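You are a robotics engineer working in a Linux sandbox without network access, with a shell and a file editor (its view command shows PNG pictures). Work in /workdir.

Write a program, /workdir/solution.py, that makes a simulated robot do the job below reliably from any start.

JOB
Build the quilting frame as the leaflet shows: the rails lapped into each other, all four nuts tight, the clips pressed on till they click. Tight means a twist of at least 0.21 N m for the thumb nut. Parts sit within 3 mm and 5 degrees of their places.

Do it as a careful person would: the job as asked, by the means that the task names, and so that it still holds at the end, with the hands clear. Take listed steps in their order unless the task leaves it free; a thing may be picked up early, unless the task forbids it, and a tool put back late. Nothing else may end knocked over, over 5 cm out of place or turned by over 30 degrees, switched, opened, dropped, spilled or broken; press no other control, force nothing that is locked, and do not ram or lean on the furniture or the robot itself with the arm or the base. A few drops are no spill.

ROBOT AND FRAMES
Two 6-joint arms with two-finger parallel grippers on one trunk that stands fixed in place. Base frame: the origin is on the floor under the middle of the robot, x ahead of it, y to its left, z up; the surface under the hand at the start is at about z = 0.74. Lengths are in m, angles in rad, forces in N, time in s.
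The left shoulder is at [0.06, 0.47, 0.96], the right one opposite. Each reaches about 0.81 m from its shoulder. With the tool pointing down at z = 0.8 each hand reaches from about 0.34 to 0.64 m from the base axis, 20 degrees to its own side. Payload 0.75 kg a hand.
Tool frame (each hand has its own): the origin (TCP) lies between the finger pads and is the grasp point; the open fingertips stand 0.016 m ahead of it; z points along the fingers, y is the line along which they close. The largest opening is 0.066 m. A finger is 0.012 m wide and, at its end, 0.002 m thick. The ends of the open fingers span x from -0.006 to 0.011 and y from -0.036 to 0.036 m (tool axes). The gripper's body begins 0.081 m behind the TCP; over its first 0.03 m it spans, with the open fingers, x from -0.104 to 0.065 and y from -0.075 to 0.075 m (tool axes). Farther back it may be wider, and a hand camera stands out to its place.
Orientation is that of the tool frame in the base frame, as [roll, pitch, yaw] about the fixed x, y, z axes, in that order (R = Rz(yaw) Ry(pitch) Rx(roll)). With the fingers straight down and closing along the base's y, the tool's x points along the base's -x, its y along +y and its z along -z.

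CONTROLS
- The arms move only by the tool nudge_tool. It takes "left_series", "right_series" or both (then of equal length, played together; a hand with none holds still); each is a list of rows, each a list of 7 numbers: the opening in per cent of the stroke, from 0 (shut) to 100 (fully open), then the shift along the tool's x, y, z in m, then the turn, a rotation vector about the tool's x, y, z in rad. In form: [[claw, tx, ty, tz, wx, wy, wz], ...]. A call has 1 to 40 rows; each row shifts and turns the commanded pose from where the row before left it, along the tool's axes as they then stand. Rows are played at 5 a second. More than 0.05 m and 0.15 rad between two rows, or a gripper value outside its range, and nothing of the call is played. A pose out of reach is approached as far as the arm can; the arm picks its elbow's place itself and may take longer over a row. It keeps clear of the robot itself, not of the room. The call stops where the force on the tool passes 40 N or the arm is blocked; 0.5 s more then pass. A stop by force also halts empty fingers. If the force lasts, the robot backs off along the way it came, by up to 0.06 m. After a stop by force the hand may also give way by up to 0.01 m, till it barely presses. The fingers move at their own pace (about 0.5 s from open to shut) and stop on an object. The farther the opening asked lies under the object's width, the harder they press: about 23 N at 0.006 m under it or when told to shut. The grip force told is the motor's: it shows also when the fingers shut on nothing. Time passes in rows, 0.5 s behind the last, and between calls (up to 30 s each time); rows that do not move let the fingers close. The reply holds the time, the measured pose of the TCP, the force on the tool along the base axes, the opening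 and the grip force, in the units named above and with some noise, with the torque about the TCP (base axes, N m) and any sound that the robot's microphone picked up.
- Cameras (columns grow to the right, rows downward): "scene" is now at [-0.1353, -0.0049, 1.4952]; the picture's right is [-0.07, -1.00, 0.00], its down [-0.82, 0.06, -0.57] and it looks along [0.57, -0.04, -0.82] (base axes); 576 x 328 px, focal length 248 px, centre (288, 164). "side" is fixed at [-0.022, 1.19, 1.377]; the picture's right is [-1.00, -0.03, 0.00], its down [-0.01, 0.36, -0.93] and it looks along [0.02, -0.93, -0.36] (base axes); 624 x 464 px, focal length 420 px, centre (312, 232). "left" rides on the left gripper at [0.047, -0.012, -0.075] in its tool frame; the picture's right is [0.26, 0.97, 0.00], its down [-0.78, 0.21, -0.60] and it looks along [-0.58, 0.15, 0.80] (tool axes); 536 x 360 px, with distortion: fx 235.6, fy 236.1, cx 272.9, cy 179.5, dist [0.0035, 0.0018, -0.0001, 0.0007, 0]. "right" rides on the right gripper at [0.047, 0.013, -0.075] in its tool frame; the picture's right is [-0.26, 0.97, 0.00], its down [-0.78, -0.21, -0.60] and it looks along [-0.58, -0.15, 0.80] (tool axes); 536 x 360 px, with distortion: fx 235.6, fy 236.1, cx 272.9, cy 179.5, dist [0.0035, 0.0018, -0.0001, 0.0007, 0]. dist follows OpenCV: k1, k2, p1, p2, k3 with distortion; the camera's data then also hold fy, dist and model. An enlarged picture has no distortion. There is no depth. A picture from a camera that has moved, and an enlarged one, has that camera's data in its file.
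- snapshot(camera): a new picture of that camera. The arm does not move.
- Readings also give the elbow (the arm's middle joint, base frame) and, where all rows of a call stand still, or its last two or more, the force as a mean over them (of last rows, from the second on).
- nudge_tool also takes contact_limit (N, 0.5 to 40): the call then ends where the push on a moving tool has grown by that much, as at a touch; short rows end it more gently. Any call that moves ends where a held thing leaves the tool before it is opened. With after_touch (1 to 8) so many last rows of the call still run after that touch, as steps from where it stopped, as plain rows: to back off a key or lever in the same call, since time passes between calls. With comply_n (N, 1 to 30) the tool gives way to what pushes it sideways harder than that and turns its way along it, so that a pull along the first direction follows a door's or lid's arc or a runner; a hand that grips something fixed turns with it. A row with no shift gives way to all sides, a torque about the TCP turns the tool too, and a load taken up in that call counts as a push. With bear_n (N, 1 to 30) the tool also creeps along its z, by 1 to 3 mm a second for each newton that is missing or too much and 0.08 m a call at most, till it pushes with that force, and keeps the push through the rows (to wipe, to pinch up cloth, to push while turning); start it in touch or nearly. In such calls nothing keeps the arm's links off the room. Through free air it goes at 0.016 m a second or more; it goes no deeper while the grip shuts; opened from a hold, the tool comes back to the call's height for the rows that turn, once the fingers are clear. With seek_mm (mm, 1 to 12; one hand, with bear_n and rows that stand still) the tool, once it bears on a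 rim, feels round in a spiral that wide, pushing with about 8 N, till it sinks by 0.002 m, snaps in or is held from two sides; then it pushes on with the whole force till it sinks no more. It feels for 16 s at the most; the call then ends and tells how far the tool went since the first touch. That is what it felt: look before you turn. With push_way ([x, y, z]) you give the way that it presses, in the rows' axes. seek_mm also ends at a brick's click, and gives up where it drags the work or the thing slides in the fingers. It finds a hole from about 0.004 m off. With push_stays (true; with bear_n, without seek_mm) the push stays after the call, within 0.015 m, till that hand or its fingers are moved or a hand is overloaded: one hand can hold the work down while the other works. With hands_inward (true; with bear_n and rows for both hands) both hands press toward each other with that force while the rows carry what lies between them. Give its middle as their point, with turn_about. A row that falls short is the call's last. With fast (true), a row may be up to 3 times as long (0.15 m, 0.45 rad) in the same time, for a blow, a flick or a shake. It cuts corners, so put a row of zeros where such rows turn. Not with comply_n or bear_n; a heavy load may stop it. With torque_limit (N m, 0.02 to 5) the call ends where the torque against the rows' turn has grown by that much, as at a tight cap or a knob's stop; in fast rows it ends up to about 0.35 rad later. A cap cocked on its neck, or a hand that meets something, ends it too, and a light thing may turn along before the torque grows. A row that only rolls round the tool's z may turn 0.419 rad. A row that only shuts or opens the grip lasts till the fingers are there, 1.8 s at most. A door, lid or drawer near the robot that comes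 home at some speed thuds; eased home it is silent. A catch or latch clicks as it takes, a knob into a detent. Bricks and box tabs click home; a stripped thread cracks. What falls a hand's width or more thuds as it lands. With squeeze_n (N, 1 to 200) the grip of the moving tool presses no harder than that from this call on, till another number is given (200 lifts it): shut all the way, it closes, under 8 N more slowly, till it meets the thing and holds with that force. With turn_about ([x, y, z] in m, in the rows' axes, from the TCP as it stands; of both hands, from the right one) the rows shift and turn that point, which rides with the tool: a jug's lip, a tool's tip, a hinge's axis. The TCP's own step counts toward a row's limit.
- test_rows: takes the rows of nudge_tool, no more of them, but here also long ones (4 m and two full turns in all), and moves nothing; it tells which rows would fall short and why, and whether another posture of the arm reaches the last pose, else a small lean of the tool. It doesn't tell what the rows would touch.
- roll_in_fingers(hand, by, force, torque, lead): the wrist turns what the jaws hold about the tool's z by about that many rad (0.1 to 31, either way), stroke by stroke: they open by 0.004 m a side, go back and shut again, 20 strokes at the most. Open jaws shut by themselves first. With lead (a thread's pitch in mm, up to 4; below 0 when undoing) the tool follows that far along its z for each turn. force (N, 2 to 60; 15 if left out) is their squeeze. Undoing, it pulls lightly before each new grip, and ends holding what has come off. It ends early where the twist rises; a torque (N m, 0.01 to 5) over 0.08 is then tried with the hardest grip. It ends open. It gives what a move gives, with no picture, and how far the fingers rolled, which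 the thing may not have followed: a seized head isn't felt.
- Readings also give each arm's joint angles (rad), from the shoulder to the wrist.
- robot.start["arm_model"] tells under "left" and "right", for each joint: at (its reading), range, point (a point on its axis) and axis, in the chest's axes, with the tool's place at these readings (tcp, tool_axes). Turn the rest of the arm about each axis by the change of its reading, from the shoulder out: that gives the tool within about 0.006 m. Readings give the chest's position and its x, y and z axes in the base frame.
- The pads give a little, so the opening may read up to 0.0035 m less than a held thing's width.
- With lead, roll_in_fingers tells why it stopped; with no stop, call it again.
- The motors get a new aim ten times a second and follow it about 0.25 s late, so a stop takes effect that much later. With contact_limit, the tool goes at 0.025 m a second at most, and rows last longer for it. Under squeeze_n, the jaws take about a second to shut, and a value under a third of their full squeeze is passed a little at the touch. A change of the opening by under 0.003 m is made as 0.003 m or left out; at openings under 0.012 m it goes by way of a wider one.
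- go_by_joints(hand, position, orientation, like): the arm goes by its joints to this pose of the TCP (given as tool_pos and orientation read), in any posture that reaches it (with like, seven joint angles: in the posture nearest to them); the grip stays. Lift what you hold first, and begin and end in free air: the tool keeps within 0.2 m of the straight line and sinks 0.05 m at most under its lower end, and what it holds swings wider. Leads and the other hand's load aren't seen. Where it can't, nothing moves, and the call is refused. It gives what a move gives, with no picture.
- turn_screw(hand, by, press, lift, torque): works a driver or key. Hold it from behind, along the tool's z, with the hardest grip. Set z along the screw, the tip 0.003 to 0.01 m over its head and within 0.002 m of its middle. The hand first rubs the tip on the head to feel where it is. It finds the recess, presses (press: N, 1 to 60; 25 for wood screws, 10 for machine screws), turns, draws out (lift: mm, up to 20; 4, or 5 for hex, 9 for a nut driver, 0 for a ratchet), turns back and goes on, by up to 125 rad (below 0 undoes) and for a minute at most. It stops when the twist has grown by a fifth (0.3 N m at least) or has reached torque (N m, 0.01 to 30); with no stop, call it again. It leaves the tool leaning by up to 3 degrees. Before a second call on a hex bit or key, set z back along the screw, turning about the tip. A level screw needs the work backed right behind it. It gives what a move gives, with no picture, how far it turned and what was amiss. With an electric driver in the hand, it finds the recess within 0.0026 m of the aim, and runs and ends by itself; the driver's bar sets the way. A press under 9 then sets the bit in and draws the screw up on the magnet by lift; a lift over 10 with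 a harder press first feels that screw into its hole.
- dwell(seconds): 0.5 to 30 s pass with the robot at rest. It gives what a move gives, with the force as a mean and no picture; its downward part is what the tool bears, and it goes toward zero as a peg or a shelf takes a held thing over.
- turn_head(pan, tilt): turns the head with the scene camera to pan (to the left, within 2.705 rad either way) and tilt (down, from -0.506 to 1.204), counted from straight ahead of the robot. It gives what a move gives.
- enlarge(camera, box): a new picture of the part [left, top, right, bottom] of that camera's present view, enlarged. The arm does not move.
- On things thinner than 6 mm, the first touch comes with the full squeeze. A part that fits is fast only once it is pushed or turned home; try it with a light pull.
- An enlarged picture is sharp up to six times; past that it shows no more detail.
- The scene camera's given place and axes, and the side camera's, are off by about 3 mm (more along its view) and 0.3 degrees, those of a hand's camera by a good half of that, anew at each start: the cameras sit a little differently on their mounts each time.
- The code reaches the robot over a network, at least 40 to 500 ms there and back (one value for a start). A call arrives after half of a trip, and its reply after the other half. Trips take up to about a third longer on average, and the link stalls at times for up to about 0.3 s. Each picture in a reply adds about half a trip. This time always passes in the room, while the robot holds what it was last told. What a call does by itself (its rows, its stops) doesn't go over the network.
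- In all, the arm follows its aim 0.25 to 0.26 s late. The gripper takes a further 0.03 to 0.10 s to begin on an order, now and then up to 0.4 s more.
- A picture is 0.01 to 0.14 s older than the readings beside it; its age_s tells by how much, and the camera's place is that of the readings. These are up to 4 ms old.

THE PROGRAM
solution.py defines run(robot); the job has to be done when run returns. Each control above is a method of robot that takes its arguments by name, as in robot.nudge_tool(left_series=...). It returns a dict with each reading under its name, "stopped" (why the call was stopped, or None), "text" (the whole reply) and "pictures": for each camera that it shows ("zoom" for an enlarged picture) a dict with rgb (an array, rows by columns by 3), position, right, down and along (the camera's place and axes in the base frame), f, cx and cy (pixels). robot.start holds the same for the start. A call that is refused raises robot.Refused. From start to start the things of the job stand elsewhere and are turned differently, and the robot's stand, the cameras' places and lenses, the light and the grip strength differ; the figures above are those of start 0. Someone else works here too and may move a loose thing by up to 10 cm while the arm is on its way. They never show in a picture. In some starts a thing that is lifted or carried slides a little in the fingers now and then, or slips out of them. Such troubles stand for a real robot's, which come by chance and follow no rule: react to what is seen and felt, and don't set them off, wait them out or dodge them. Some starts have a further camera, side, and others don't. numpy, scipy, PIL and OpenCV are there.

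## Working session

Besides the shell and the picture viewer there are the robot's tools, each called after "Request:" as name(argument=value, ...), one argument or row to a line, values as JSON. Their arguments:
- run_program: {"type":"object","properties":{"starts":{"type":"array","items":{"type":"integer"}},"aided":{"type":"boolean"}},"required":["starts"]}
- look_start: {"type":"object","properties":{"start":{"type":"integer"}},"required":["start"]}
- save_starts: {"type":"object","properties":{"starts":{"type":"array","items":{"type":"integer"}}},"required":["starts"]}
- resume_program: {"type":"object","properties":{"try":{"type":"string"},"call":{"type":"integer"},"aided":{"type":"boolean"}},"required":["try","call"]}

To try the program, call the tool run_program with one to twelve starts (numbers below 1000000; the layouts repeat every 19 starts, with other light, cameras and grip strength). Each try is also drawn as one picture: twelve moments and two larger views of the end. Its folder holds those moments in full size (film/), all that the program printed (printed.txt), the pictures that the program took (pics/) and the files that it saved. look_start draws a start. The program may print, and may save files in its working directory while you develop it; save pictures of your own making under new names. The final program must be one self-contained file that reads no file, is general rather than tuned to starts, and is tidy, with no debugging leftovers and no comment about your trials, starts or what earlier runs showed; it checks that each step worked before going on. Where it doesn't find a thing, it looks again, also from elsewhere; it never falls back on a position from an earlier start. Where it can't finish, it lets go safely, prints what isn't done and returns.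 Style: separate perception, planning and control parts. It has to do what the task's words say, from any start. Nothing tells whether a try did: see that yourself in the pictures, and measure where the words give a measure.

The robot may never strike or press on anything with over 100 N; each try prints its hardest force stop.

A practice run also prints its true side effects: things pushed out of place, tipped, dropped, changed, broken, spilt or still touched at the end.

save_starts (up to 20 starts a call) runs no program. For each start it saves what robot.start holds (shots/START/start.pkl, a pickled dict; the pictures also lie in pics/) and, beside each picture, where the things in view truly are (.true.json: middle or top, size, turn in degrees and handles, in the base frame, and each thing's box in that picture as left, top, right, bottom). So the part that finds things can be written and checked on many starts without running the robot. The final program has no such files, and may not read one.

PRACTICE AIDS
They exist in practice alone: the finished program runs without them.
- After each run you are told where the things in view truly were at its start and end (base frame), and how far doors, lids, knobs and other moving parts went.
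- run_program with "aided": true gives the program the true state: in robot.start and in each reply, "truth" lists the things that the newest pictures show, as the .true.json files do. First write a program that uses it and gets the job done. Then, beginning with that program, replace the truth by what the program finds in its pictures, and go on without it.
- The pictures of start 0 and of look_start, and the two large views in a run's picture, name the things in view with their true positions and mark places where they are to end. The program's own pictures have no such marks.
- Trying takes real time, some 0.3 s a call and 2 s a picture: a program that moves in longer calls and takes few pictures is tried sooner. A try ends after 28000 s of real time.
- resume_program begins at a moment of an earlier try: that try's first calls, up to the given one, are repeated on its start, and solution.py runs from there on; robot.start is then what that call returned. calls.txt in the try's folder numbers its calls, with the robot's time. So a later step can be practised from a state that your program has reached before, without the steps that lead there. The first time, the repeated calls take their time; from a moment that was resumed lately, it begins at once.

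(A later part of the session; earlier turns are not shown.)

```bash
cd /workdir && cat src/50_plan.py src/60_arm.py
```

```text
# ======================================================================================
# Planning
# ======================================================================================

class Seat:
    """A part's place on the base; coming down, the part first meets stud or rail `entry` above it."""

    def __init__(self, kind, at, entry, yaw=0):
        self.kind, self.place, self.entry = kind, pose(np.multiply(at, MM), rotation(Z * yaw * DEG)), entry * MM
        self.body, self.done = None, False


def leaflet():
    """The seats, step by step."""
    return [[Seat(LEG, (x, y, 20), 94) for x, y in CORNERS],
            [Seat(LONG_RAIL, (0, y, 80), 34) for y in (-75, 75)],
            [Seat(SHORT_RAIL, (x, 0, 80), 25, 90) for x in (-110, 110)],
            [Seat(WASHER, (x, y, 98), 16) for x, y in CORNERS],
            [Seat(NUT, (x, y, 103), 11) for x, y in CORNERS],
            [Seat(CLIP, (x, y, 84), 14, yaw) for x, y, yaw in ((0, 75, 0), (0, -75, 0), (110, 0, 90), (-110, 0, 90))]]


def grip_pose(point, depth, tilt, facing=0):
    """The tool's pose with a point so deep inside its pads' lowest edge, leaning with the camera underneath."""
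    axes = rotation(Z * facing) @ rotation(Y * (np.pi - tilt))
    on_pads = [2.5 * MM + max(0, 5 * MM - depth) * np.clip(tilt / (25 * DEG), -1, 1), 0, 0.016 - depth]
    return pose(point - axes @ on_pads, axes)


class Grips:
    """The ways to hold a kind of thing. A spot is its x, its z and its depth in the pads, in mm, and a cost."""

    TILTS = np.array([-25, -12, 0, 10, 20, 28, 35, 41, 46, 51, 56]) * DEG

    def __init__(self, width, spots):
        self.width, self.opening = width * MM, (width + 14) * MM
        self.poses = np.array([grip_pose(np.array([x, 0, z]) * MM, depth * MM, tilt)
                               for x, z, depth, _ in spots for tilt in self.TILTS])
        self.costs = np.array([spot[3] + 0.8 * tilt ** 2 for spot in spots for tilt in self.TILTS])


GRIPS = {LEG: Grips(24, [(0, 53, 7, 0)]),
         LONG_RAIL: Grips(24, [(x, 10, 6.5, (x / 50) ** 2) for x in (-50, -25, 0, 25, 50)]),
         SHORT_RAIL: Grips(24, [(x, 10, 6.5, (x / 36) ** 2) for x in (-36, -18, 0, 18, 36)]),
         WASHER: Grips(23, [(0, 2.5, 4, 0), (0, 3, 2, 0.5)]),
         NUT: Grips(28, [(0, 10.5, 4.5, 0)]),
         CLIP: Grips(31, [(0, 11, 6, 0)]),
         BASE: Grips(8, [(0, 55, 14, 0)])}


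def hand_cloud(opening):
    """Points on the hand, and the room that each should have."""
    sections = np.array([[(-2, 0, 16), (7.5, 0, 16), (7.5, 3.5, 16), (-2, 3.5, 16)],
                         [(-25, 6, -46), (27, 6, -46), (24, 30, -46), (-20, 30, -46)]]) * MM
    finger = np.vstack([sections[0] + share * (sections[1] - sections[0]) for share in (0, 0.1, 0.25, 0.42, 0.6, 0.8, 1)])
    points = on_fingers(finger, opening)
    for block in Hand.HOUSING:
        lines = [np.linspace(a, b, 2 + int((b - a) / step)) for a, b, step in zip(block.low, block.high, (0.022, 0.022, 1))]
        points.append(np.stack(np.meshgrid(*lines), -1).reshape(-1, 3))
    points = np.vstack(points)
    return points, np.interp(-points[:, 2], [-0.016, 0.07], [0.004, 0.014])


def room(points, things, within=0.02):
    """How far each point is from the nearest of some things, as far as that lies within a bound."""
    free = np.full(points.shape[:-1], within)
    for thing in things:
        T = thing.pose()
        solids = thing.kind.solids if thing.kind not in KIT else [thing.kind.hull]
        low, high = thing.kind.bounds(T)
        near = points[..., 2] < high[2] + within
        near[near] = np.all((points[near, :2] > low[:2] - within) & (points[near, :2] < high[:2] + within), axis=-1)
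        if near.any():
            local = apply(inverse(T), points[near])
            free[near] = np.min([free[near], *(solid.distance(local) for solid in solids)], axis=0)
    return free


def apply_all(poses, points):
    return points @ np.swapaxes(poses[..., :3, :3], -1, -2) + poses[..., None, :3, 3]


class Planner:
    """Chooses hands, grips, places and paths. The lower a cost, the better; an infinite one can't be done."""

    CLEAR_HEIGHT = 0.88
    APPROACH = 0.085

    def __init__(self, scene, hands):
        self.scene, self.hands, self.failures = scene, hands, []

    def strain(self, hand, tools):
        """The cost of postures in which the arm moves inexactly."""
        kinematics = hand.kinematics
        q = kinematics.solve(tools)
        elbow, wrist = q[..., 2] - kinematics.lean, q[..., 4]
        cost = ((1 - elbow).clip(0) / 0.38) ** 3 + ((0.6 - wrist).clip(0) / 0.3) ** 2 + 0.03 * q[..., 5] ** 2
        return np.where((kinematics.slack(q) > 0.05) & (elbow > 0.4), cost, np.inf), q

    def crowding(self, tools, opening, body):
        """The cost of coming near the table or other things than the body that is handled."""
        cloud, wanted = hand_cloud(opening)
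        points = apply_all(tools, cloud)
        raised = points + Z * np.interp(wanted, [0.004, 0.008], [0.003, 0])[:, None]    # fingertips may skim a top
        free = np.minimum(room(raised, [thing for thing in self.scene.things() if thing is not body]), raised[..., 2] - TABLE)
        lack = (1 - free / wanted).max(axis=-1).clip(0)
        return np.where((wanted - free).max(axis=-1) < 0.011, 5 * lack ** 2, np.inf)

    def handling(self, hand, tools, body, rise, thorough=True):
        """The cost of taking or leaving a body with the tool at these poses, with the ways in and out."""
        cost, q = self.strain(hand, tools)
        able = np.isfinite(cost)
        if not thorough or not able.any():
            return cost
        tools, q, worst = tools[able], q[able], cost[able]
        behind = [tools @ pose(-Z * self.APPROACH * share) for share in (0.4, 1)]
        for other, weight in zip([pose(Z * rise) @ tools, *behind], (1, 0.5, 0.3)):
            strain, posture = self.strain(hand, other)
            worst = np.maximum(worst, np.where(np.abs(posture - q).max(axis=-1) < 1, weight * strain, np.inf))
        worst += np.max([self.crowding(T, GRIPS[body.kind].opening, body) for T in (tools, behind[0])], axis=0)
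        for T in self.failures:
            same_place = np.linalg.norm(tools[:, :3, 3] - T[:3, 3], axis=1) < 0.025
            worst += same_place * np.exp(2 * (np.sum(tools[:, :3, :3] * T[:3, :3], axis=(1, 2)) - 3))
        cost[able] = worst
        return cost

    def holds(self, body, places, rise, thorough=True):
        """For each place, hand and grip the least cost of handling the body there, and the symmetry that gives it."""
        tools = (places[..., None, :, :] @ body.kind.symmetries)[..., None, :, :] @ GRIPS[body.kind].poses
        costs = np.stack([self.handling(hand, tools, body, rise, thorough) for hand in self.hands], -3)
        return costs.min(axis=-2) + GRIPS[body.kind].costs / 2, costs.argmin(axis=-2)

    def stations(self, body):
        """Free places on which a body stands firmly, and their costs."""
        kind, base, rails = body.kind, self.scene.base.pose(), self.scene.mounted(LONG_RAIL, SHORT_RAIL)
        steps = np.arange(-20, 21)
        spots = apply(base, np.stack(np.meshgrid(steps * STUDS[0, 0] / 4, steps * STUDS[0, 1] / 3, 0), -1).reshape(-1, 3))
        spots = spots[self.scene.on_table(spots, 0.04) & (spots[:, 0] < 0.62) & (np.abs(spots[:, 1]) < 0.33)]
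        yaws = heading(base[:3, 0]) + np.arange(0, 1 if kind.round else 180, 15) * DEG
        places = np.array([pose(spot, rotation(Z * yaw)) for spot in spots for yaw in yaws])
        foot = np.unique(kind.cloud(0.003 + kind.extent[0] / 40) * [1, 1, 0], axis=0)
        sole = np.min([solid.distance(foot + Z * MM) for solid in kind.solids], axis=0) < 0.1 * MM
        quarters = np.all(foot[:, None, :2] * np.sign(CORNERS) > 0.12 * kind.extent[:2], axis=2)
        points = apply_all(places, foot)
        places[:, 2, 3] = self.scene.levels(points, rails, 0.008).max(axis=1)
        borne = sole & (self.scene.levels(points, rails, -0.003) > places[:, 2, 3:] - 2 * MM)
        things = [thing for thing in self.scene.things() if thing is not body]
        free = room(apply_all(places, foot + Z * 0.02), things).min(axis=1)
        good = (borne @ quarters).all(axis=1) & (free > 0.008) & self.scene.on_table(points, -0.03).all(axis=1)
        return places[good], (2.5 + 30 * (0.02 - free) + 1 - borne.sum(axis=1) / sole.sum())[good]

    def route(self, body, seat, direct=False):
        """The cheapest way of a loose body to a seat, if need be by stations, where hand and grip may change.

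        Gives its cost and its first stage: the hand, the tool's pose in the body's axes, and the station if any.
        """
        start, symmetries = self.holds(body, body.pose(), 0.04)
        end = self.holds(body, shifted(self.scene.base.pose() @ seat.place, Z * 0.004), seat.entry + 0.015)[0]
        onward, station = end, None
        if not direct and (start + end).min() > 3.5:
            onward, station = self.detour(body, start, end)
        hand, grip = best = np.unravel_index(np.argmin(start + onward), start.shape)
        return (start + onward)[best], self.hands[hand], body.kind.symmetries[symmetries[best]] @ GRIPS[body.kind].poses[grip], station

    def detour(self, body, start, end):
        """The costs onward from each first hold, and the first station; stations are checked only as they are chosen."""
        places, fees = self.stations(body)
        if not len(places):
            return end, None
        costs = np.concatenate([self.holds(body, places[k:k + 50], 0, False)[0] for k in range(0, len(places), 50)])
        checked = np.zeros(len(places), bool)
        while True:
            last = costs + (fees + (costs + end).min(axis=(1, 2)))[:, None, None]
            onward = np.minimum(end, last.min(axis=0))
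            through = costs + (fees + (costs + onward).min(axis=(1, 2)))[:, None, None]
            if (start + end).min() <= (start + through).min():
                return end, None
            chosen = [np.argmin((start + through).min(axis=(1, 2)))]
            hold = np.unravel_index(np.argmin(costs[chosen[0]] + onward), end.shape)
            chosen += [np.argmin(last[:, hold[0], hold[1]])] * int(onward[hold] < end[hold])
            if checked[chosen].all():
                return through[chosen[0]], places[chosen[0]]
            costs[chosen], checked[chosen] = self.holds(body, places[chosen], 0.04)[0], True

    def placing(self, hand, body, places, rise, fees=0):
        """The best of some places for a held body, turned as suits the arm."""
        poses = np.reshape(places, (-1, 1, 4, 4)) @ body.kind.symmetries
        tools = pose(Z * 0.004) @ poses @ inverse(body.local())
        costs = self.handling(hand, tools, body, rise) + np.reshape(fees, (-1, 1))
        if not np.isfinite(costs).any():
            raise Trouble(f"the {body.kind.name} can't be put down as it is held")
        return poses[np.unravel_index(np.argmin(costs), costs.shape)]

    def stroke(self, nut):
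        """The hand and the tool's poses, round the middle of a nut's underside, for the best clockwise stroke."""
        grips, best = GRIPS[NUT], (-np.inf, None, None)
        spins = np.array([pose(axes=rotation(-Z * angle * DEG)) for angle in np.arange(0, 360, 7.5)])
        for hand, (grip, fee) in itertools.product(self.hands, zip(grips.poses, grips.costs)):
            tools = pose(nut.pose()[:3, 3]) @ spins @ grip
            costs, q = self.handling(hand, tools, nut, 0.01), hand.kinematics.solve(tools)
            costs[np.abs(q - np.roll(q, 1, 0)).max(axis=1) > 0.5] = np.inf
            for begin, count in itertools.product(np.flatnonzero(np.isfinite(costs)), (5, 7, 9, 13, 17, 25)):
                arc = (begin + np.arange(count)) % len(spins)
                best = max(best, (1.5 * np.log(count) - costs[arc].max() - fee, hand, spins[arc] @ grip), key=first)
        if best[1] is None:
            raise Trouble("no hand can turn the nut")
        return best[1:]

    def remoteness(self, places):
        """The cost of building with the base at these poses: small parts come from the right, rails from the left."""
        def stretch(hand, points, lean=0.0):
            return ((np.linalg.norm((points - hand.kinematics.shoulder)[..., :2], axis=-1) - lean - 0.49).clip(0) / 0.055) ** 3

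        studs = apply_all(places, STUDS)
        middles, ways = (studs + np.roll(studs, 1, -2)) / 2, unit(studs - np.roll(studs, 1, -2))
        (left_clip, left_rail), (right_clip, right_rail) = [
            [np.minimum(stretch(hand, middles + lean * ways), stretch(hand, middles - lean * ways)) for lean in (0.11, 0.15)]
            for hand in self.hands]
        return np.sum(2 * stretch(self.hands[1], studs, 0.14) + np.minimum(right_clip, left_clip + 4)
                      + np.minimum(left_rail, right_rail + 2), axis=-1)

    def work_place(self, first_heading):
        """A place within better reach to which the base can be slid, turned but little from how it first stood; or None."""
        T = self.scene.base.pose()
        grid = np.meshgrid(np.arange(-0.2, 0.04, 0.008), np.arange(-0.1, 0.1, 0.008), np.arange(-24, 25, 3) * DEG)
        steps = np.vstack([np.zeros(3), np.stack(grid, -1).reshape(-1, 3)])

        def slid(share, chosen):
            places = np.tile(T, (len(chosen), 1, 1))
            places[:, :3, :3] = Rotation.from_rotvec(share * steps[chosen] * Z).as_matrix() @ T[:3, :3]
            places[:, :2, 3] += share * steps[chosen, :2]
            return places

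        ends = slid(1, np.arange(len(steps)))
        overhang = (max(self.scene.table[0, 0] + 0.015, 0.255) - apply_all(ends, STUDS)[..., 0]).clip(0)
        turn = wrap(heading(T[:3, 0]) + steps[:, 2] - first_heading)
        costs = self.remoteness(ends) + np.sum((overhang / 0.018) ** 3, axis=1) + 8 * np.linalg.norm(steps * [1, 1, 0.2], axis=1)
        for clip in self.scene.loose(CLIP):     # the fingers' rack needs room beside it
            rack = apply(clip.pose(), np.linspace(-0.075 * Y, 0.075 * Y, 7))
            gaps = np.linalg.norm((apply_all(ends, STUDS)[:, :, None] - rack)[..., :2], axis=-1).min(axis=(1, 2))
            costs += ((0.055 - gaps).clip(0) / 0.01) ** 2
        better = np.flatnonzero((costs < costs[0] - 3) & (np.abs(turn) < 23 * DEG))
        things = self.scene.trays + self.scene.loose() + [self.scene.easel, self.scene.platform]
        rim = np.unique(BASE.cloud(0.02) * [1, 1, 0], axis=0)
        rim = rim[(np.abs(rim[:, :2]) > BASE.extent[:2] / 2 - MM).any(axis=1)] + Z * 0.004
        present = room(apply(T, rim), things).min()
        for share in np.linspace(1, 0.1, 10):
            free = room(apply_all(slid(share, better), rim), things).min(axis=1)
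            better = better[free > min(0.01, present - 2 * MM + 0.02 * share)]
        return ends[better[np.argmin(costs[better])]] if len(better) else None

    def stud_holds(self, goal):
        """For each hand the tool's pose, in the base's axes, at one of the two nearest studs."""
        base, grips = self.scene.base, GRIPS[BASE]
        near = sorted(STUDS * [1, 1, 0], key=lambda stud: apply(base.pose(), stud)[0])[:2]
        near.sort(key=lambda stud: -apply(base.pose(), stud)[1])
        chosen = []
        for hand, stud, other in zip(self.hands, near, near[::-1]):
            holds = pose(stud) @ NUT.symmetries[:, None] @ grips.poses
            costs = 2 * grips.costs + sum(self.handling(hand, T @ holds, base, 0.07) + self.crowding(T @ holds, 0.05, None)
                                          for T in (base.pose(), goal))
            inward = (apply_all(holds, hand_cloud(0.05)[0]) - stud) @ unit(other - stud)
            costs[inward.max(axis=-1) > size(other - stud) / 2 - 0.008] = np.inf
            if not np.isfinite(costs).any():
                raise Trouble("the base's studs can't be gripped")
            chosen.append(holds[np.unravel_index(np.argmin(costs), costs.shape)])
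        return chosen

    def vantages(self, hand, target, distance):
        """Poses of the tool from which its camera sees a point, each from another side."""
        outward, found = heading(target - hand.kinematics.shoulder), []
        for facing, tilt in np.array([(0, -10), (40, 10), (-40, 0), (0, 20), (70, -20), (-70, -20)]) * DEG:
            T = grip_pose(target, 0, tilt, outward + facing)
            T = shifted(T, target - apply(T @ hand.mount, Z * distance))
            if self.strain(hand, T)[0] < 1:
                found.append(T)
        return found

    def path(self, hand, start, goal, load=None):
        """Postures from start to goal, with the shoulder raised as far as hand and load need to clear everything."""
        cloud = hand_cloud(0.066)[0]
        cloud = cloud if load is None else np.vstack([cloud, apply(load.local(), load.kind.cloud(0.03))])
        shares = np.linspace(0, 1, 25)
        postures, lifts = start + shares[:, None] * (goal - start), np.zeros(len(shares))
        for k, q in enumerate(postures):
            while lifts[k] < 0.7:
                points = apply(hand.kinematics.forward(q - lifts[k] * np.eye(6)[1]), cloud)
                easel = room(points, [self.scene.easel] if self.scene.easel else [], 0.03).min()
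                if points[:, 2].min() > self.CLEAR_HEIGHT and easel > 0.02:
                    break
                lifts[k] += 0.02
        postures[:, 1] -= ndimage.uniform_filter1d(ndimage.maximum_filter1d(lifts, 5), 5)
        postures = np.vstack([start, postures, goal])
        lengths = np.append(0, np.cumsum(np.linalg.norm(np.diff(postures, axis=0) * [1, 1.2, 0.7, 0.45, 0.45, 0.45], axis=1)))
        eased = (1 - np.cos(np.linspace(0, np.pi, 4 + int(lengths[-1] / 0.05))[1:])) / 2
        return np.transpose([np.interp(eased * lengths[-1], lengths, joint) for joint in postures.T])


# ======================================================================================
# Control
# ======================================================================================

class Arm:
    """Moves one hand, making up for the sag and the friction of its joints."""

    STROKE = 0.066

    def __init__(self, robot, hand):
        self.robot, self.hand, self.name, self.kinematics = robot, hand, hand.name, hand.kinematics
        self.aim, self.lead, self.trim = hand.q, np.zeros(6), np.zeros(6)
        self.command, self.opening, self.reply = self.kinematics.forward(hand.q), self.STROKE, robot.start

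    def read(self, reply):
        self.reply = reply
        self.hand.read(reply)
        if reply["stopped"]:
            self.aim, self.command = self.hand.q, self.kinematics.forward(self.hand.q)

    def lag(self, q):
        """By how much the command has to lead a posture, given which way each joint moved last."""
        weight = 0.03 * size((self.kinematics.forward(q)[:3, 3] - self.kinematics.shoulder)[:2])
        friction = np.array([0.0025, min(weight, 0.017), 0.006, 0.002, 0.002, 0.002])
        return np.array([0, 0.002 - weight, -0.013, 0, 0, 0]) + self.lead * friction + self.trim

    def restart(self):
        """Gives the robot an absolute pose, so that the commanded one is known again."""
        q, self.trim = self.hand.q, np.zeros(6)
        self.aim, self.command = q, self.kinematics.forward(q + self.lag(q))
        self.read(self.robot.go_by_joints(hand=self.name, position=self.command[:3, 3].tolist(),
                                          orientation=Rotation.from_matrix(self.command[:3, :3]).as_euler("xyz").tolist(),
                                          like=list(self.reply[self.name + "_joint angles"])))

    def rows(self, poses):
        """The rows that command these poses."""
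        rows = []
        for T in poses:
            step, start = difference(T, self.command), self.command
            count = 1 + int(max(size(step[:3]) / 0.048, size(step[3:]) / 0.145))
            for k in range(count):
                between = moved(start, step * (k + 1) / count)
                rows.append([100 * self.opening / self.STROKE, *difference(inverse(self.command) @ between, pose()).tolist()])
                self.command = between
        return rows

    def leading(self, postures):
        """The poses to command for the arm to pass through these postures."""
        poses = []
        for q in postures:
            lead, self.lead = self.lead, np.clip(self.lead + (q - self.aim) / 0.001, -1, 1)
            if not poses and np.abs(self.lead - lead)[1:3].max() > 1:
                poses.append(self.kinematics.forward(self.aim + self.lag(self.aim)))
            poses.append(self.kinematics.forward(q + self.lag(q)))
            self.aim = q
        return poses

    def straight(self, T, step):
        """The postures on the straight way to a true pose."""
        start = self.kinematics.forward(self.aim)
        way = difference(self.kinematics.forward(self.hand.posture(T)), start)
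        count = 1 + int(max(size(way[:3]) / step, size(way[3:]) / 0.12))
        return [self.kinematics.solve(moved(start, way * (k + 1) / count)) for k in range(count)]

    def follow(self, postures, **options):
        if self.kinematics.slack(np.array(postures)).min() < min(-0.09, self.kinematics.slack(self.aim) - 0.05):
            raise Trouble("the way leads past a joint's end")
        return play({self: self.rows(self.leading(postures))}, **options)

    def line(self, T, step=0.02, **options):
        return self.follow(self.straight(T, step), **options)

    def settle(self, T, points, tolerance, tries=8):
        """Brings points of the tool to where they lie with the tool at T; gives the greatest miss."""
        goal = self.hand.posture(T)
        for k in range(tries + 1):
            miss = np.linalg.norm((apply(T, points) - apply(self.hand.pose(), points)) * [1, 1, 0.5], axis=-1).max()
            if k == tries or miss < tolerance * (1 + 0.1 * k):
                return miss
            self.trim = np.clip(self.trim + 0.5 * (self.aim - self.hand.q), -0.025, 0.025)
            self.aim = self.hand.q
            self.follow([goal])

    def grip(self, opening, **options):
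        self.opening = opening
        play({self: self.rows([self.command] * 2)}, **options)
        return self.hand.width


def play(series, **options):
    """Plays the rows of one arm or both; tells whether all were played."""
    length = max(map(len, series.values()))
    series = {arm: [[rows[0][0], 0, 0, 0, 0, 0, 0]] * (length - len(rows)) + rows for arm, rows in series.items()}
    for k in range(0, length, 40):
        reply = first(list(series)).robot.nudge_tool(
            **{arm.name + "_series": rows[k:k + 40] for arm, rows in series.items()}, **options)
        for arm in series:
            arm.read(reply)
        if reply["stopped"]:
            return False
    return True
```

```bash
cd /workdir && cat dev/tracer.py dev/dbg.py tools/ed.py tools/mont.py; tail -5 runs/020_start17/calls.txt; ls runs/020_start17/cp; ls runs/020_start17/ov | tail -12
```

```text
"""dev harness: text trace, overlays, checkpoints for resume"""
import os,sys,json,glob
from dbg import *
from core import *
import core
np.set_printoptions(precision=1,suppress=True,linewidth=250)
class Tap(Spy):
    n=0; t=0; last=None
    def __getattr__(s,name):
        f=getattr(s._r,name)
        def g(**kw):
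            r=f(**kw); s.n+=1; s.truth=r.get('truth') or s.truth; s.t=r.get('time_s',s.t)
            if name in('nudge_tool','roll_in_fingers'):
                s.last=r; e=[l for l in extra(r) if l.strip()]; h='left' if 'left_series' in kw or kw.get('hand')=='left' else 'right'
                CALLS.write(f"{s.n} {s.t:.0f} {h[0]} rows{len(kw.get(h+'_series',[]))} { {k:v for k,v in kw.items() if 'series' not in k} or ''} p{r[h+'_tool_pos']} F{r[h+'_force']} T{r[h+'_torque']} w{r[h+'_grip_width']} g{r[h+'_gripper_force']} {e or ''}\n"); CALLS.flush()
                if r['stopped'] or any('sound' in l for l in e): say('!',str(r['stopped'])[:70],[l for l in e if 'sound' in l],r[h+'_force'])
            return r
        return g
D=[0]; R=None; B=None
def say(*a): LOG.write(f'{R.n:4d} {R.t:4.0f} '+' '*D[0]+' '.join(str(x) for x in a)+'\n'); LOG.flush()
def nm(x):
    if isinstance(x,Body): return x.kind.name+str(x.index[0]//6)
    if isinstance(x,Seat): return f'{x.kind.name}@{(x.place[:2,3]*1000).round()}'
    if isinstance(x,Hand): return x.name
    if isinstance(x,(float,np.floating)): return '%.4g'%x
    if isinstance(x,(bool,np.bool_,str,int)): return str(x)
    return ''
def spy(cls,name,after=None,before=True):
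    f=getattr(cls,name,None)
    if f is None: return
    def g(s,*a,**k):
        if before: say(name,*map(nm,a),before(s,*a) if callable(before) else '')
        D[0]+=1
        try: r=f(s,*a,**k)
        except Trouble as e:
            if not hasattr(e,'told'): e.told=1; say('TROUBLE',e)
            raise
        finally: D[0]-=1
        if after: say(name+':',after(s,r,*a))
        return r
    setattr(cls,name,g)
def truth(b):
    l=[t for t in R.truth or [] if KINDS.get(t['name']) is b.kind]
    if not l: return ''
    t=min(l,key=lambda t:size(t['centre']-b.middle())); return f"true-belief {(apply(true_pose(t),b.kind.middle)-b.middle())*1000} z{t['foot_top_z'][0]} tilt{t['tilt']}"
def brief(sh): return ' '.join('%s%d'%(b.kind.name[:2],min(9,x*10)) for b,x in sh.items())
def keep(view): cv2.imwrite(f'ov/{R.n:04d}.jpg',overlay(view,1)[...,::-1])
def hook():
    tilt=lambda T:int(round(np.arctan2(-T[2,0],-T[2,2])/DEG))
    for n in 'survey look_round draw_base_near set_down mount recover tighten hunt press_home reseat wiggle tumble'.split(): spy(Builder,n)
    spy(Builder,'close_on',lambda s,r,b,h:f'w {s.arm.hand.width} {truth(b)}',lambda s,b,h:f'{s.arm.name} tilt {tilt(h)} at {b.middle()*1000} up {b.pose()[:3,2]*57}')
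    spy(Builder,'pick',lambda s,r,b,h:f'in hand {difference(b.local()@pose(b.kind.middle),inverse(h)@pose(b.kind.middle))*[1e3,1e3,1e3,57,57,57]}',False)
    spy(Builder,'offsets',lambda s,r,b,p:f"{(r*1000).ravel()} F{s.arm.reply[s.arm.name+'_force'] if s.arm else ''}",False)
    spy(Arm,'settle',lambda s,r,*a:'%.2f'%(r*1e3),False)
    spy(Scene,'survey',lambda s,r,*a:f'known {len(s.known())} base {s.base.middle()*1000} {heading(s.base.pose()[:3,0])/DEG:.1f} fallen {[nm(b) for b in s.known() if b.pose()[2,2]<.8]}',False)
    tr=Scene.track
    def track(s,view,watched):
        P=[b.local()@pose(b.kind.middle) for b in watched]; r=tr(s,view,watched); keep(view)
        say('look',brief(r),*[f'| {nm(b)} {difference(b.local()@pose(b.kind.middle),p)*[1e3,1e3,1e3,57,57,57]}' for b,p in zip(watched,P)]); return r
    Scene.track=track; ft=Scene.fit
    def fit(s,view,bodies=None):
        r=ft(s,view,bodies)
        if sys._getframe(1).f_code.co_name not in('track','confirm','survey'): keep(view); say('fit',view.owner.name,brief(r))
        return r
    Scene.fit=fit
    for n in('fill','tighten'):
        if not hasattr(Builder,n): continue
        def cp(s,*a,f=getattr(Builder,n),n=n):
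            open(f'cp/{R.n}.pkl','wb').write(dumps(s)); say('==',n,*map(nm,a)); r=f(s,*a)
            b=getattr(a[0],'body',None)
            if b: say('== done',(apply(b.local(),b.kind.middle)-apply(a[0].place,b.kind.middle))*1000,truth(b))
            return r
        setattr(Builder,n,cp)
def main(body=None,resume=None):
    def run(robot):
        global R,B,LOG,CALLS
        for d in('ov','cp'): os.makedirs(d,exist_ok=True)
        R=Tap(robot); LOG=open('trace.txt','w'); CALLS=open('moves.txt','w'); hook()
        try:
            if resume:
                R.n=resume[1]; B=loads(open(f'/workdir/runs/{resume[0]}/cp/{resume[1]}.pkl','rb').read(),R)
            else: B=Builder(R)
            body(B,R) if body else B.build()
        except Exception: print(traceback.format_exc(limit=-3)); say(traceback.format_exc())
        open(f'cp/{R.n}.pkl','wb').write(dumps(B)); say('END')
    return run
"""development hooks: overlays of every fit"""
import os
os.environ.setdefault('OPENBLAS_NUM_THREADS','1')
import core, cv2, numpy as np
np.set_printoptions(precision=2,suppress=True,linewidth=200)
LAST={}
_settle=core.Edges.settle
def settle(self,*a):
    r=_settle(self,*a); LAST['edges']=self; return r
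core.Edges.settle=settle
def overlay(view,sc=1.5,gamma=.75):
    im=cv2.resize((255*(view.rgb/255)**gamma).astype(np.uint8),None,fx=sc,fy=sc,interpolation=cv2.INTER_CUBIC)
    m=cv2.resize(view.free().astype(np.uint8),None,fx=sc,fy=sc); cs,_=cv2.findContours(1-m,cv2.RETR_LIST,cv2.CHAIN_APPROX_SIMPLE); cv2.drawContours(im,cs,-1,(0,128,255),1)
    e=LAST.get('edges')
    if e is not None and e.outline.view is view:
        for p,a in zip(view.project(e.outline.placed()[0]),e.agree): cv2.circle(im,tuple((((p+.5)*sc-.5)*4).round().astype(int)),5,(0,255,0) if a else (255,0,0),-1,cv2.LINE_AA,2)
    return im
def sheet(ims,cols,path):
    ims=list(ims); h=max(i.shape[0] for i in ims); w=max(i.shape[1] for i in ims)
    M=np.zeros((h*((len(ims)+cols-1)//cols),w*cols,3),np.uint8)
    for k,i in enumerate(ims): M[k//cols*h:k//cols*h+i.shape[0],k%cols*w:k%cols*w+i.shape[1]]=i
    cv2.imwrite(path,M[...,::-1])
KINDS={'frame base':core.BASE,'long rail':core.LONG_RAIL,'short rail':core.SHORT_RAIL,'turned leg':core.LEG,'washer':core.WASHER,'thumb nut':core.NUT,'quilt clip':core.CLIP}
def true_pose(t): return core.pose([*t['centre'][:2],t['centre'][2]-(.057 if 'base' in t['name'] else KINDS[t['name']].height/2)],core.rotation(core.Z*t['yaw']*core.DEG))

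import pickle, traceback, time
class Spy:
    """logs every call and reply"""
    def __init__(s,robot): s._r=robot; s.start=robot.start; s.Refused=robot.Refused; s.log=[]; s.truth=robot.start.get('truth')
    def __getattr__(s,name):
        f=getattr(s._r,name)
        def g(**kw):
            r=f(**kw); s.log.append((name,kw,r)); s.truth=r.get('truth') or s.truth; return r
        return g
NOTES=[]
def harness(main):
    def run(robot):
        spy=Spy(robot)
        try: main(spy)
        except Exception: print(traceback.format_exc(limit=-3))
        pickle.dump(dict(start=spy.start,log=spy.log,notes=NOTES),open('log.pkl','wb'))
    return run
def extra(r): return [l for l in r['text'].split('\n') if not l.startswith(('time_s','left_','right_','chest','head pan','left joints','right joints'))]

import io
def dumps(obj):
    class P(pickle.Pickler):
        def persistent_id(s,o):
            if isinstance(o,core.Kind): return next(k for k,v in vars(core).items() if v is o)
            if isinstance(o,Spy): return 'robot'
    f=io.BytesIO(); P(f).dump(obj); return f.getvalue()
def loads(b,robot=None):
    class U(pickle.Unpickler):
        def persistent_load(s,k): return robot if k=='robot' else getattr(core,k)
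    return U(io.BytesIO(b)).load()
def sub(p,*pairs):
    import glob
    p=glob.glob(f'/workdir/src/{p}*')[0] if '/' not in p else p
    s=open(p).read()
    for a,b in zip(pairs[::2],pairs[1::2]):
        if '...<>...' in a:
            h,t=a.split('...<>...'); assert s.count(h)==1,(p,h,s.count(h)); i=s.index(h); j=s.index(t,i+len(h)) if t else len(s); s=s[:i]+b+s[j:]
        else:
            assert s.count(a)==1,(p,a,s.count(a)); s=s.replace(a,b)
    open(p,'w').write(s)
import sys
from PIL import Image, ImageDraw
# usage: mont.py out cols scale files...
out=sys.argv[1]; cols=int(sys.argv[2]); sc=float(sys.argv[3]); fs=sys.argv[4:]
ims=[Image.open(f).convert('RGB') for f in fs]
ims=[i.resize((int(i.width*sc),int(i.height*sc)),Image.LANCZOS) for i in ims]
w=max(i.width for i in ims); h=max(i.height for i in ims)
rows=(len(ims)+cols-1)//cols
M=Image.new('RGB',(w*cols,h*rows))
d=ImageDraw.Draw(M)
for k,i in enumerate(ims):
    M.paste(i,((k%cols)*w,(k//cols)*h))
    p=fs[k].split('/')
    d.text(((k%cols)*w+2,(k//cols)*h+2),(p[-3]+'/' if len(p)>2 else '')+p[-1],fill=(255,255,0))
M.save(out)
215 358.7 s nudge_tool
216 360.2 s nudge_tool
217 361.4 s nudge_tool
218 363.0 s nudge_tool
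219 363.1 s snapshot
101.pkl
134.pkl
166.pkl
219.pkl
74.pkl
0170.jpg
0172.jpg
0182.jpg
0184.jpg
0185.jpg
0187.jpg
0188.jpg
0199.jpg
0200.jpg
0207.jpg
0208.jpg
0219.jpg
```

```bash
cd /workdir && rm -f tmp/a.png; python3 tools/mont.py tmp/a.png 2 1.3 runs/020_start17/ov/{0199,0207,0208,0219}.jpg; grep -A28 '^196 ' runs/020_start17/moves.txt | cut -c1-330; grep -n "offsets\|== done\|!" runs/020_start17/trace.txt | cut -c1-150
```

```text
196 340 r rows1  p[0.2698, -0.1452, 0.9161] F[0.0, -0.7, -0.4] T[0.09, -0.03, -0.03] w0.0224 g30.1 
197 341 r rows5  p[0.2704, -0.1445, 0.9148] F[-0.6, -1.8, 10.8] T[-0.11, 0.12, 0.01] w0.0224 g30.1 
198 342 r rows3  p[0.2696, -0.146, 0.9197] F[0.3, 0.4, -2.3] T[0.07, -0.05, 0.0] w0.0224 g29.8 
201 344 r rows2  p[0.2703, -0.1456, 0.9164] F[-1.7, -2.7, -0.2] T[-0.06, 0.06, -0.01] w0.0224 g30.5 
202 345 r rows1  p[0.2709, -0.1436, 0.9154] F[-2.6, -2.0, -0.6] T[-0.12, 0.03, 0.0] w0.0224 g29.9 
203 346 r rows2  p[0.2717, -0.143, 0.9172] F[1.8, 3.6, -0.7] T[-0.01, 0.04, -0.01] w0.0224 g29.9 
204 346 r rows1  p[0.2711, -0.144, 0.9154] F[1.8, 2.0, 0.3] T[-0.03, 0.06, 0.01] w0.0224 g29.8 
205 348 r rows5  p[0.272, -0.1422, 0.9143] F[-0.2, -0.3, 11.9] T[-0.09, 0.14, 0.02] w0.0212 g29.4 
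206 349 r rows3  p[0.2703, -0.1441, 0.9187] F[0.1, 0.0, -2.2] T[0.05, -0.06, -0.02] w0.0212 g30.0 
209 351 r rows2  p[0.2714, -0.1442, 0.9196] F[1.5, 3.2, 0.4] T[-0.09, 0.08, 0.0] w0.0212 g30.0 
210 352 r rows1  p[0.2706, -0.1442, 0.9171] F[1.5, 2.5, 0.0] T[-0.07, 0.09, -0.01] w0.0212 g29.6 
211 352 r rows1  p[0.2696, -0.1448, 0.9161] F[0.4, 0.9, -0.1] T[0.06, -0.02, 0.0] w0.0212 g29.6 
212 354 r rows4  p[0.2689, -0.145, 0.9097] F[0.4, 0.7, 1.7] T[-0.01, -0.05, 0.01] w0.0212 g30.4 
213 356 r rows30 {'contact_limit': 12} p[0.2699, -0.1427, 0.8962] F[1.2, 2.3, -1.2] T[0.29, -0.12, 0.02] w0.0212 g29.7 ["stopped in row 8 (right hand): the force on the tool changed by as much as was asked; the commanded pose now lies on the row's line, as far along as the tool got"]
214 357 r rows26 {'contact_limit': 12} p[0.2703, -0.1425, 0.8962] F[1.3, 0.5, -3.1] T[0.26, -0.21, 0.0] w0.0212 g30.4 ["stopped in row 1 (right hand): the force on the tool changed by as much as was asked; the commanded pose now lies on the row's line, as far along as the tool got"]
215 359 r rows26 {'contact_limit': 12} p[0.2707, -0.1419, 0.896] F[0.1, 0.2, 0.8] T[0.04, -0.08, 0.05] w0.0212 g30.0 ["stopped in row 2 (right hand): the force on the tool changed by as much as was asked; the commanded pose now lies on the row's line, as far along as the tool got"]
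216 360 r rows26 {'contact_limit': 12} p[0.2709, -0.1421, 0.8906] F[-0.7, 0.3, -2.8] T[0.26, -0.16, -0.02] w0.0212 g30.0 ["stopped in row 3 (right hand): the force on the tool changed by as much as was asked; the commanded pose now lies on the row's line, as far along as the tool got"]
217 361 r rows2  p[0.2709, -0.1421, 0.8906] F[-0.2, -0.1, -0.1] T[0.02, -0.04, 0.02] w0.0352 g0.2 
218 363 r rows5  p[0.2676, -0.1472, 0.9299] F[0.9, 0.0, -2.2] T[0.04, -0.1, -0.01] w0.0352 g0.0 
46:  96  213  offsets: [ 1.1  1.  88.6] F[0.4, 0.7, 1.9]
47:  97  219  offsets: [ 1.2  1.5 -0.2] F[-3.0, -3.4, 4.7]
50: 101  223 == done [0.4 0.  0.8] true-belief [ 6.6 -3.3 -1.8] z0.76 tilt0
67: 129  253  offsets: [ 0.   0.4 89.9] F[0.5, 0.1, 1.1]
68: 130  260  offsets: [0.7 0.4 1.1] F[-1.8, -1.5, 6.5]
71: 134  264 == done [ 0.2 -0.4  1.4] true-belief [ 5.4 -3.5 -2.2] z0.76 tilt0
88: 158  292  offsets: [-0.4 -1.  88.1] F[-0.4, -0.6, 0.0]
89: 159  295  ! stopped in row 9 (right hand): the force on the tool changed by as muc [] [0.5, 0.0, -2.3]
90: 159  295  offsets: [-0.3 -0.9 70.2] F[0.5, 0.0, -2.3]
91: 160  300  offsets: [ 1.1  5.7 16.6] F[-0.2, -1.1, 2.8]
92: 161  301  offsets: [ 1.2  5.7 15.7] F[0.1, -0.4, 2.6]
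93: 162  302  offsets: [ 1.2  5.7 15.5] F[-0.6, 0.4, 1.6]
96: 166  305 == done [ 0.5  1.8 16.3] true-belief [  5.8  -2.8 -17.1] z0.76 tilt0
113: 197  341  offsets: [-0.1  0.1 94.2] F[-0.6, -1.8, 10.8]
117: 205  348  offsets: [ 1.7  2.  94.1] F[-0.2, -0.3, 11.9]
121: 212  354  offsets: [-0.5 -0.4 89.1] F[0.4, 0.7, 1.7]
122: 213  356  ! stopped in row 8 (right hand): the force on the tool changed by as muc [] [1.2, 2.3, -1.2]
123: 213  356  offsets: [ 1.2  2.3 75.5] F[1.2, 2.3, -1.2]
124: 214  357  ! stopped in row 1 (right hand): the force on the tool changed by as muc [] [1.3, 0.5, -3.1]
125: 214  357  offsets: [ 1.7  2.8 75.5] F[1.3, 0.5, -3.1]
126: 215  359  ! stopped in row 2 (right hand): the force on the tool changed by as muc [] [0.1, 0.2, 0.8]
127: 215  359  offsets: [ 2.3  3.6 75.3] F[0.1, 0.2, 0.8]
128: 216  360  ! stopped in row 3 (right hand): the force on the tool changed by as muc [] [-0.7, 0.3, -2.8]
129: 216  360  offsets: [ 2.5  3.4 69.8] F[-0.7, 0.3, -2.8]
```

View /workdir/tmp/a.png

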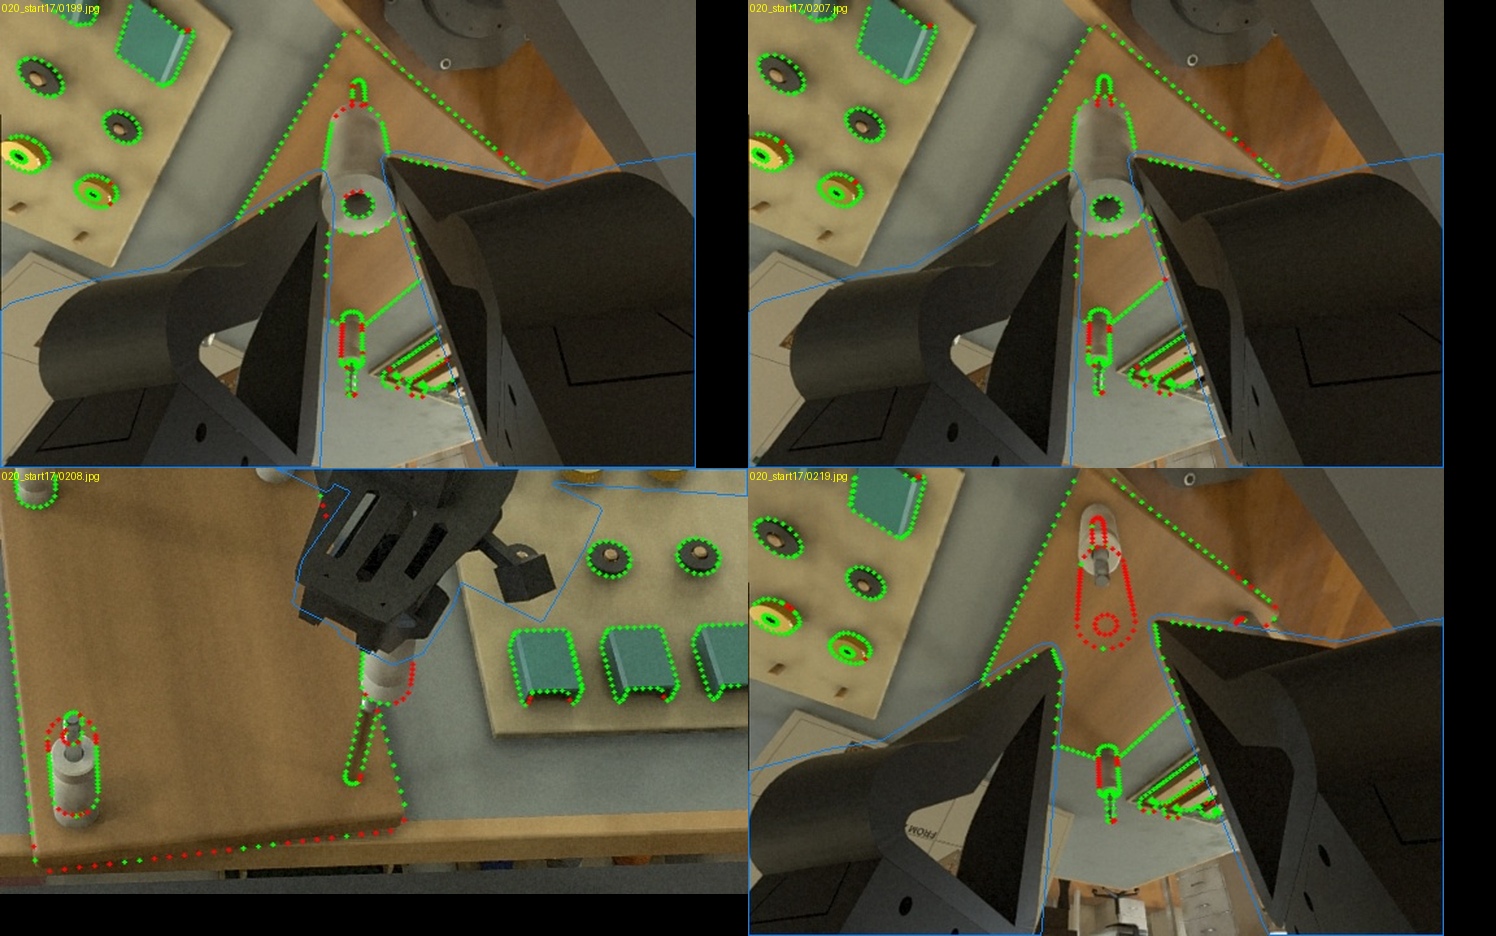

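```bash
cd /workdir && rm -f tmp/a.png; grep -A6 '^157 ' runs/020_start17/moves.txt | cut -c1-200; ls runs/020_start17/pics | tail -30 | tr '\n' ' '; python3 - <<'E'
import cv2,numpy as np,glob
ims=[]
for n in ('0188','0200','0208'):
    im=cv2.imread(f'runs/020_start17/ov/{n}.jpg'); ims.append(cv2.resize(im[90:290,220:350],None,fx=3.6,fy=3.6,interpolation=cv2.INTER_CUBIC))
cv2.imwrite('tmp/a.png',np.hstack(ims))
E
```

```text
157 291 r rows1  p[0.2566, 0.004, 0.9177] F[0.9, 1.7, -0.9] T[-0.1, 0.02, -0.01] w0.0212 g30.1 
158 292 r rows5  p[0.2566, 0.0035, 0.9105] F[-0.4, -0.6, 0.0] T[-0.1, 0.05, -0.01] w0.0212 g29.3 
159 295 r rows30 {'contact_limit': 12} p[0.2568, 0.0036, 0.8927] F[0.5, 0.0, -2.3] T[0.25, -0.06, 0.05] w0.0212 g30.4 ["stopped in row 9 (right hand): the force on the tool changed by as much as was a
160 300 r rows24 {'contact_limit': 12} p[0.2569, 0.009, 0.8394] F[-0.2, -1.1, 2.8] T[-0.1, 0.04, 0.01] w0.0212 g30.1 
161 301 r rows1 {'contact_limit': 12} p[0.2569, 0.0089, 0.8386] F[0.1, -0.4, 2.6] T[-0.09, 0.08, 0.0] w0.0212 g30.5 
162 302 r rows1 {'contact_limit': 12} p[0.2569, 0.0089, 0.8384] F[-0.6, 0.4, 1.6] T[-0.11, 0.08, -0.02] w0.0212 g29.9 
163 303 r rows2  p[0.2569, 0.0085, 0.8364] F[1.0, 1.9, 1.8] T[-0.1, 0.04, -0.01] w0.0352 g0.0 
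194_right.json 194_right.png 195_zoom.json 195_zoom.png 197_right.json 197_right.png 199_right.json 199_right.png 201_right.json 201_right.png 212_right.json 212_right.png 214_right.json 214_right.png 215_zoom.json 215_zoom.png 217_right.json 217_right.png 218_zoom.json 218_zoom.png 230_right.json 230_right.png 231_zoom.json 231_zoom.png 238_right.json 238_right.png 239_zoom.json 239_zoom.png 251_right.json 251_right.png 
```

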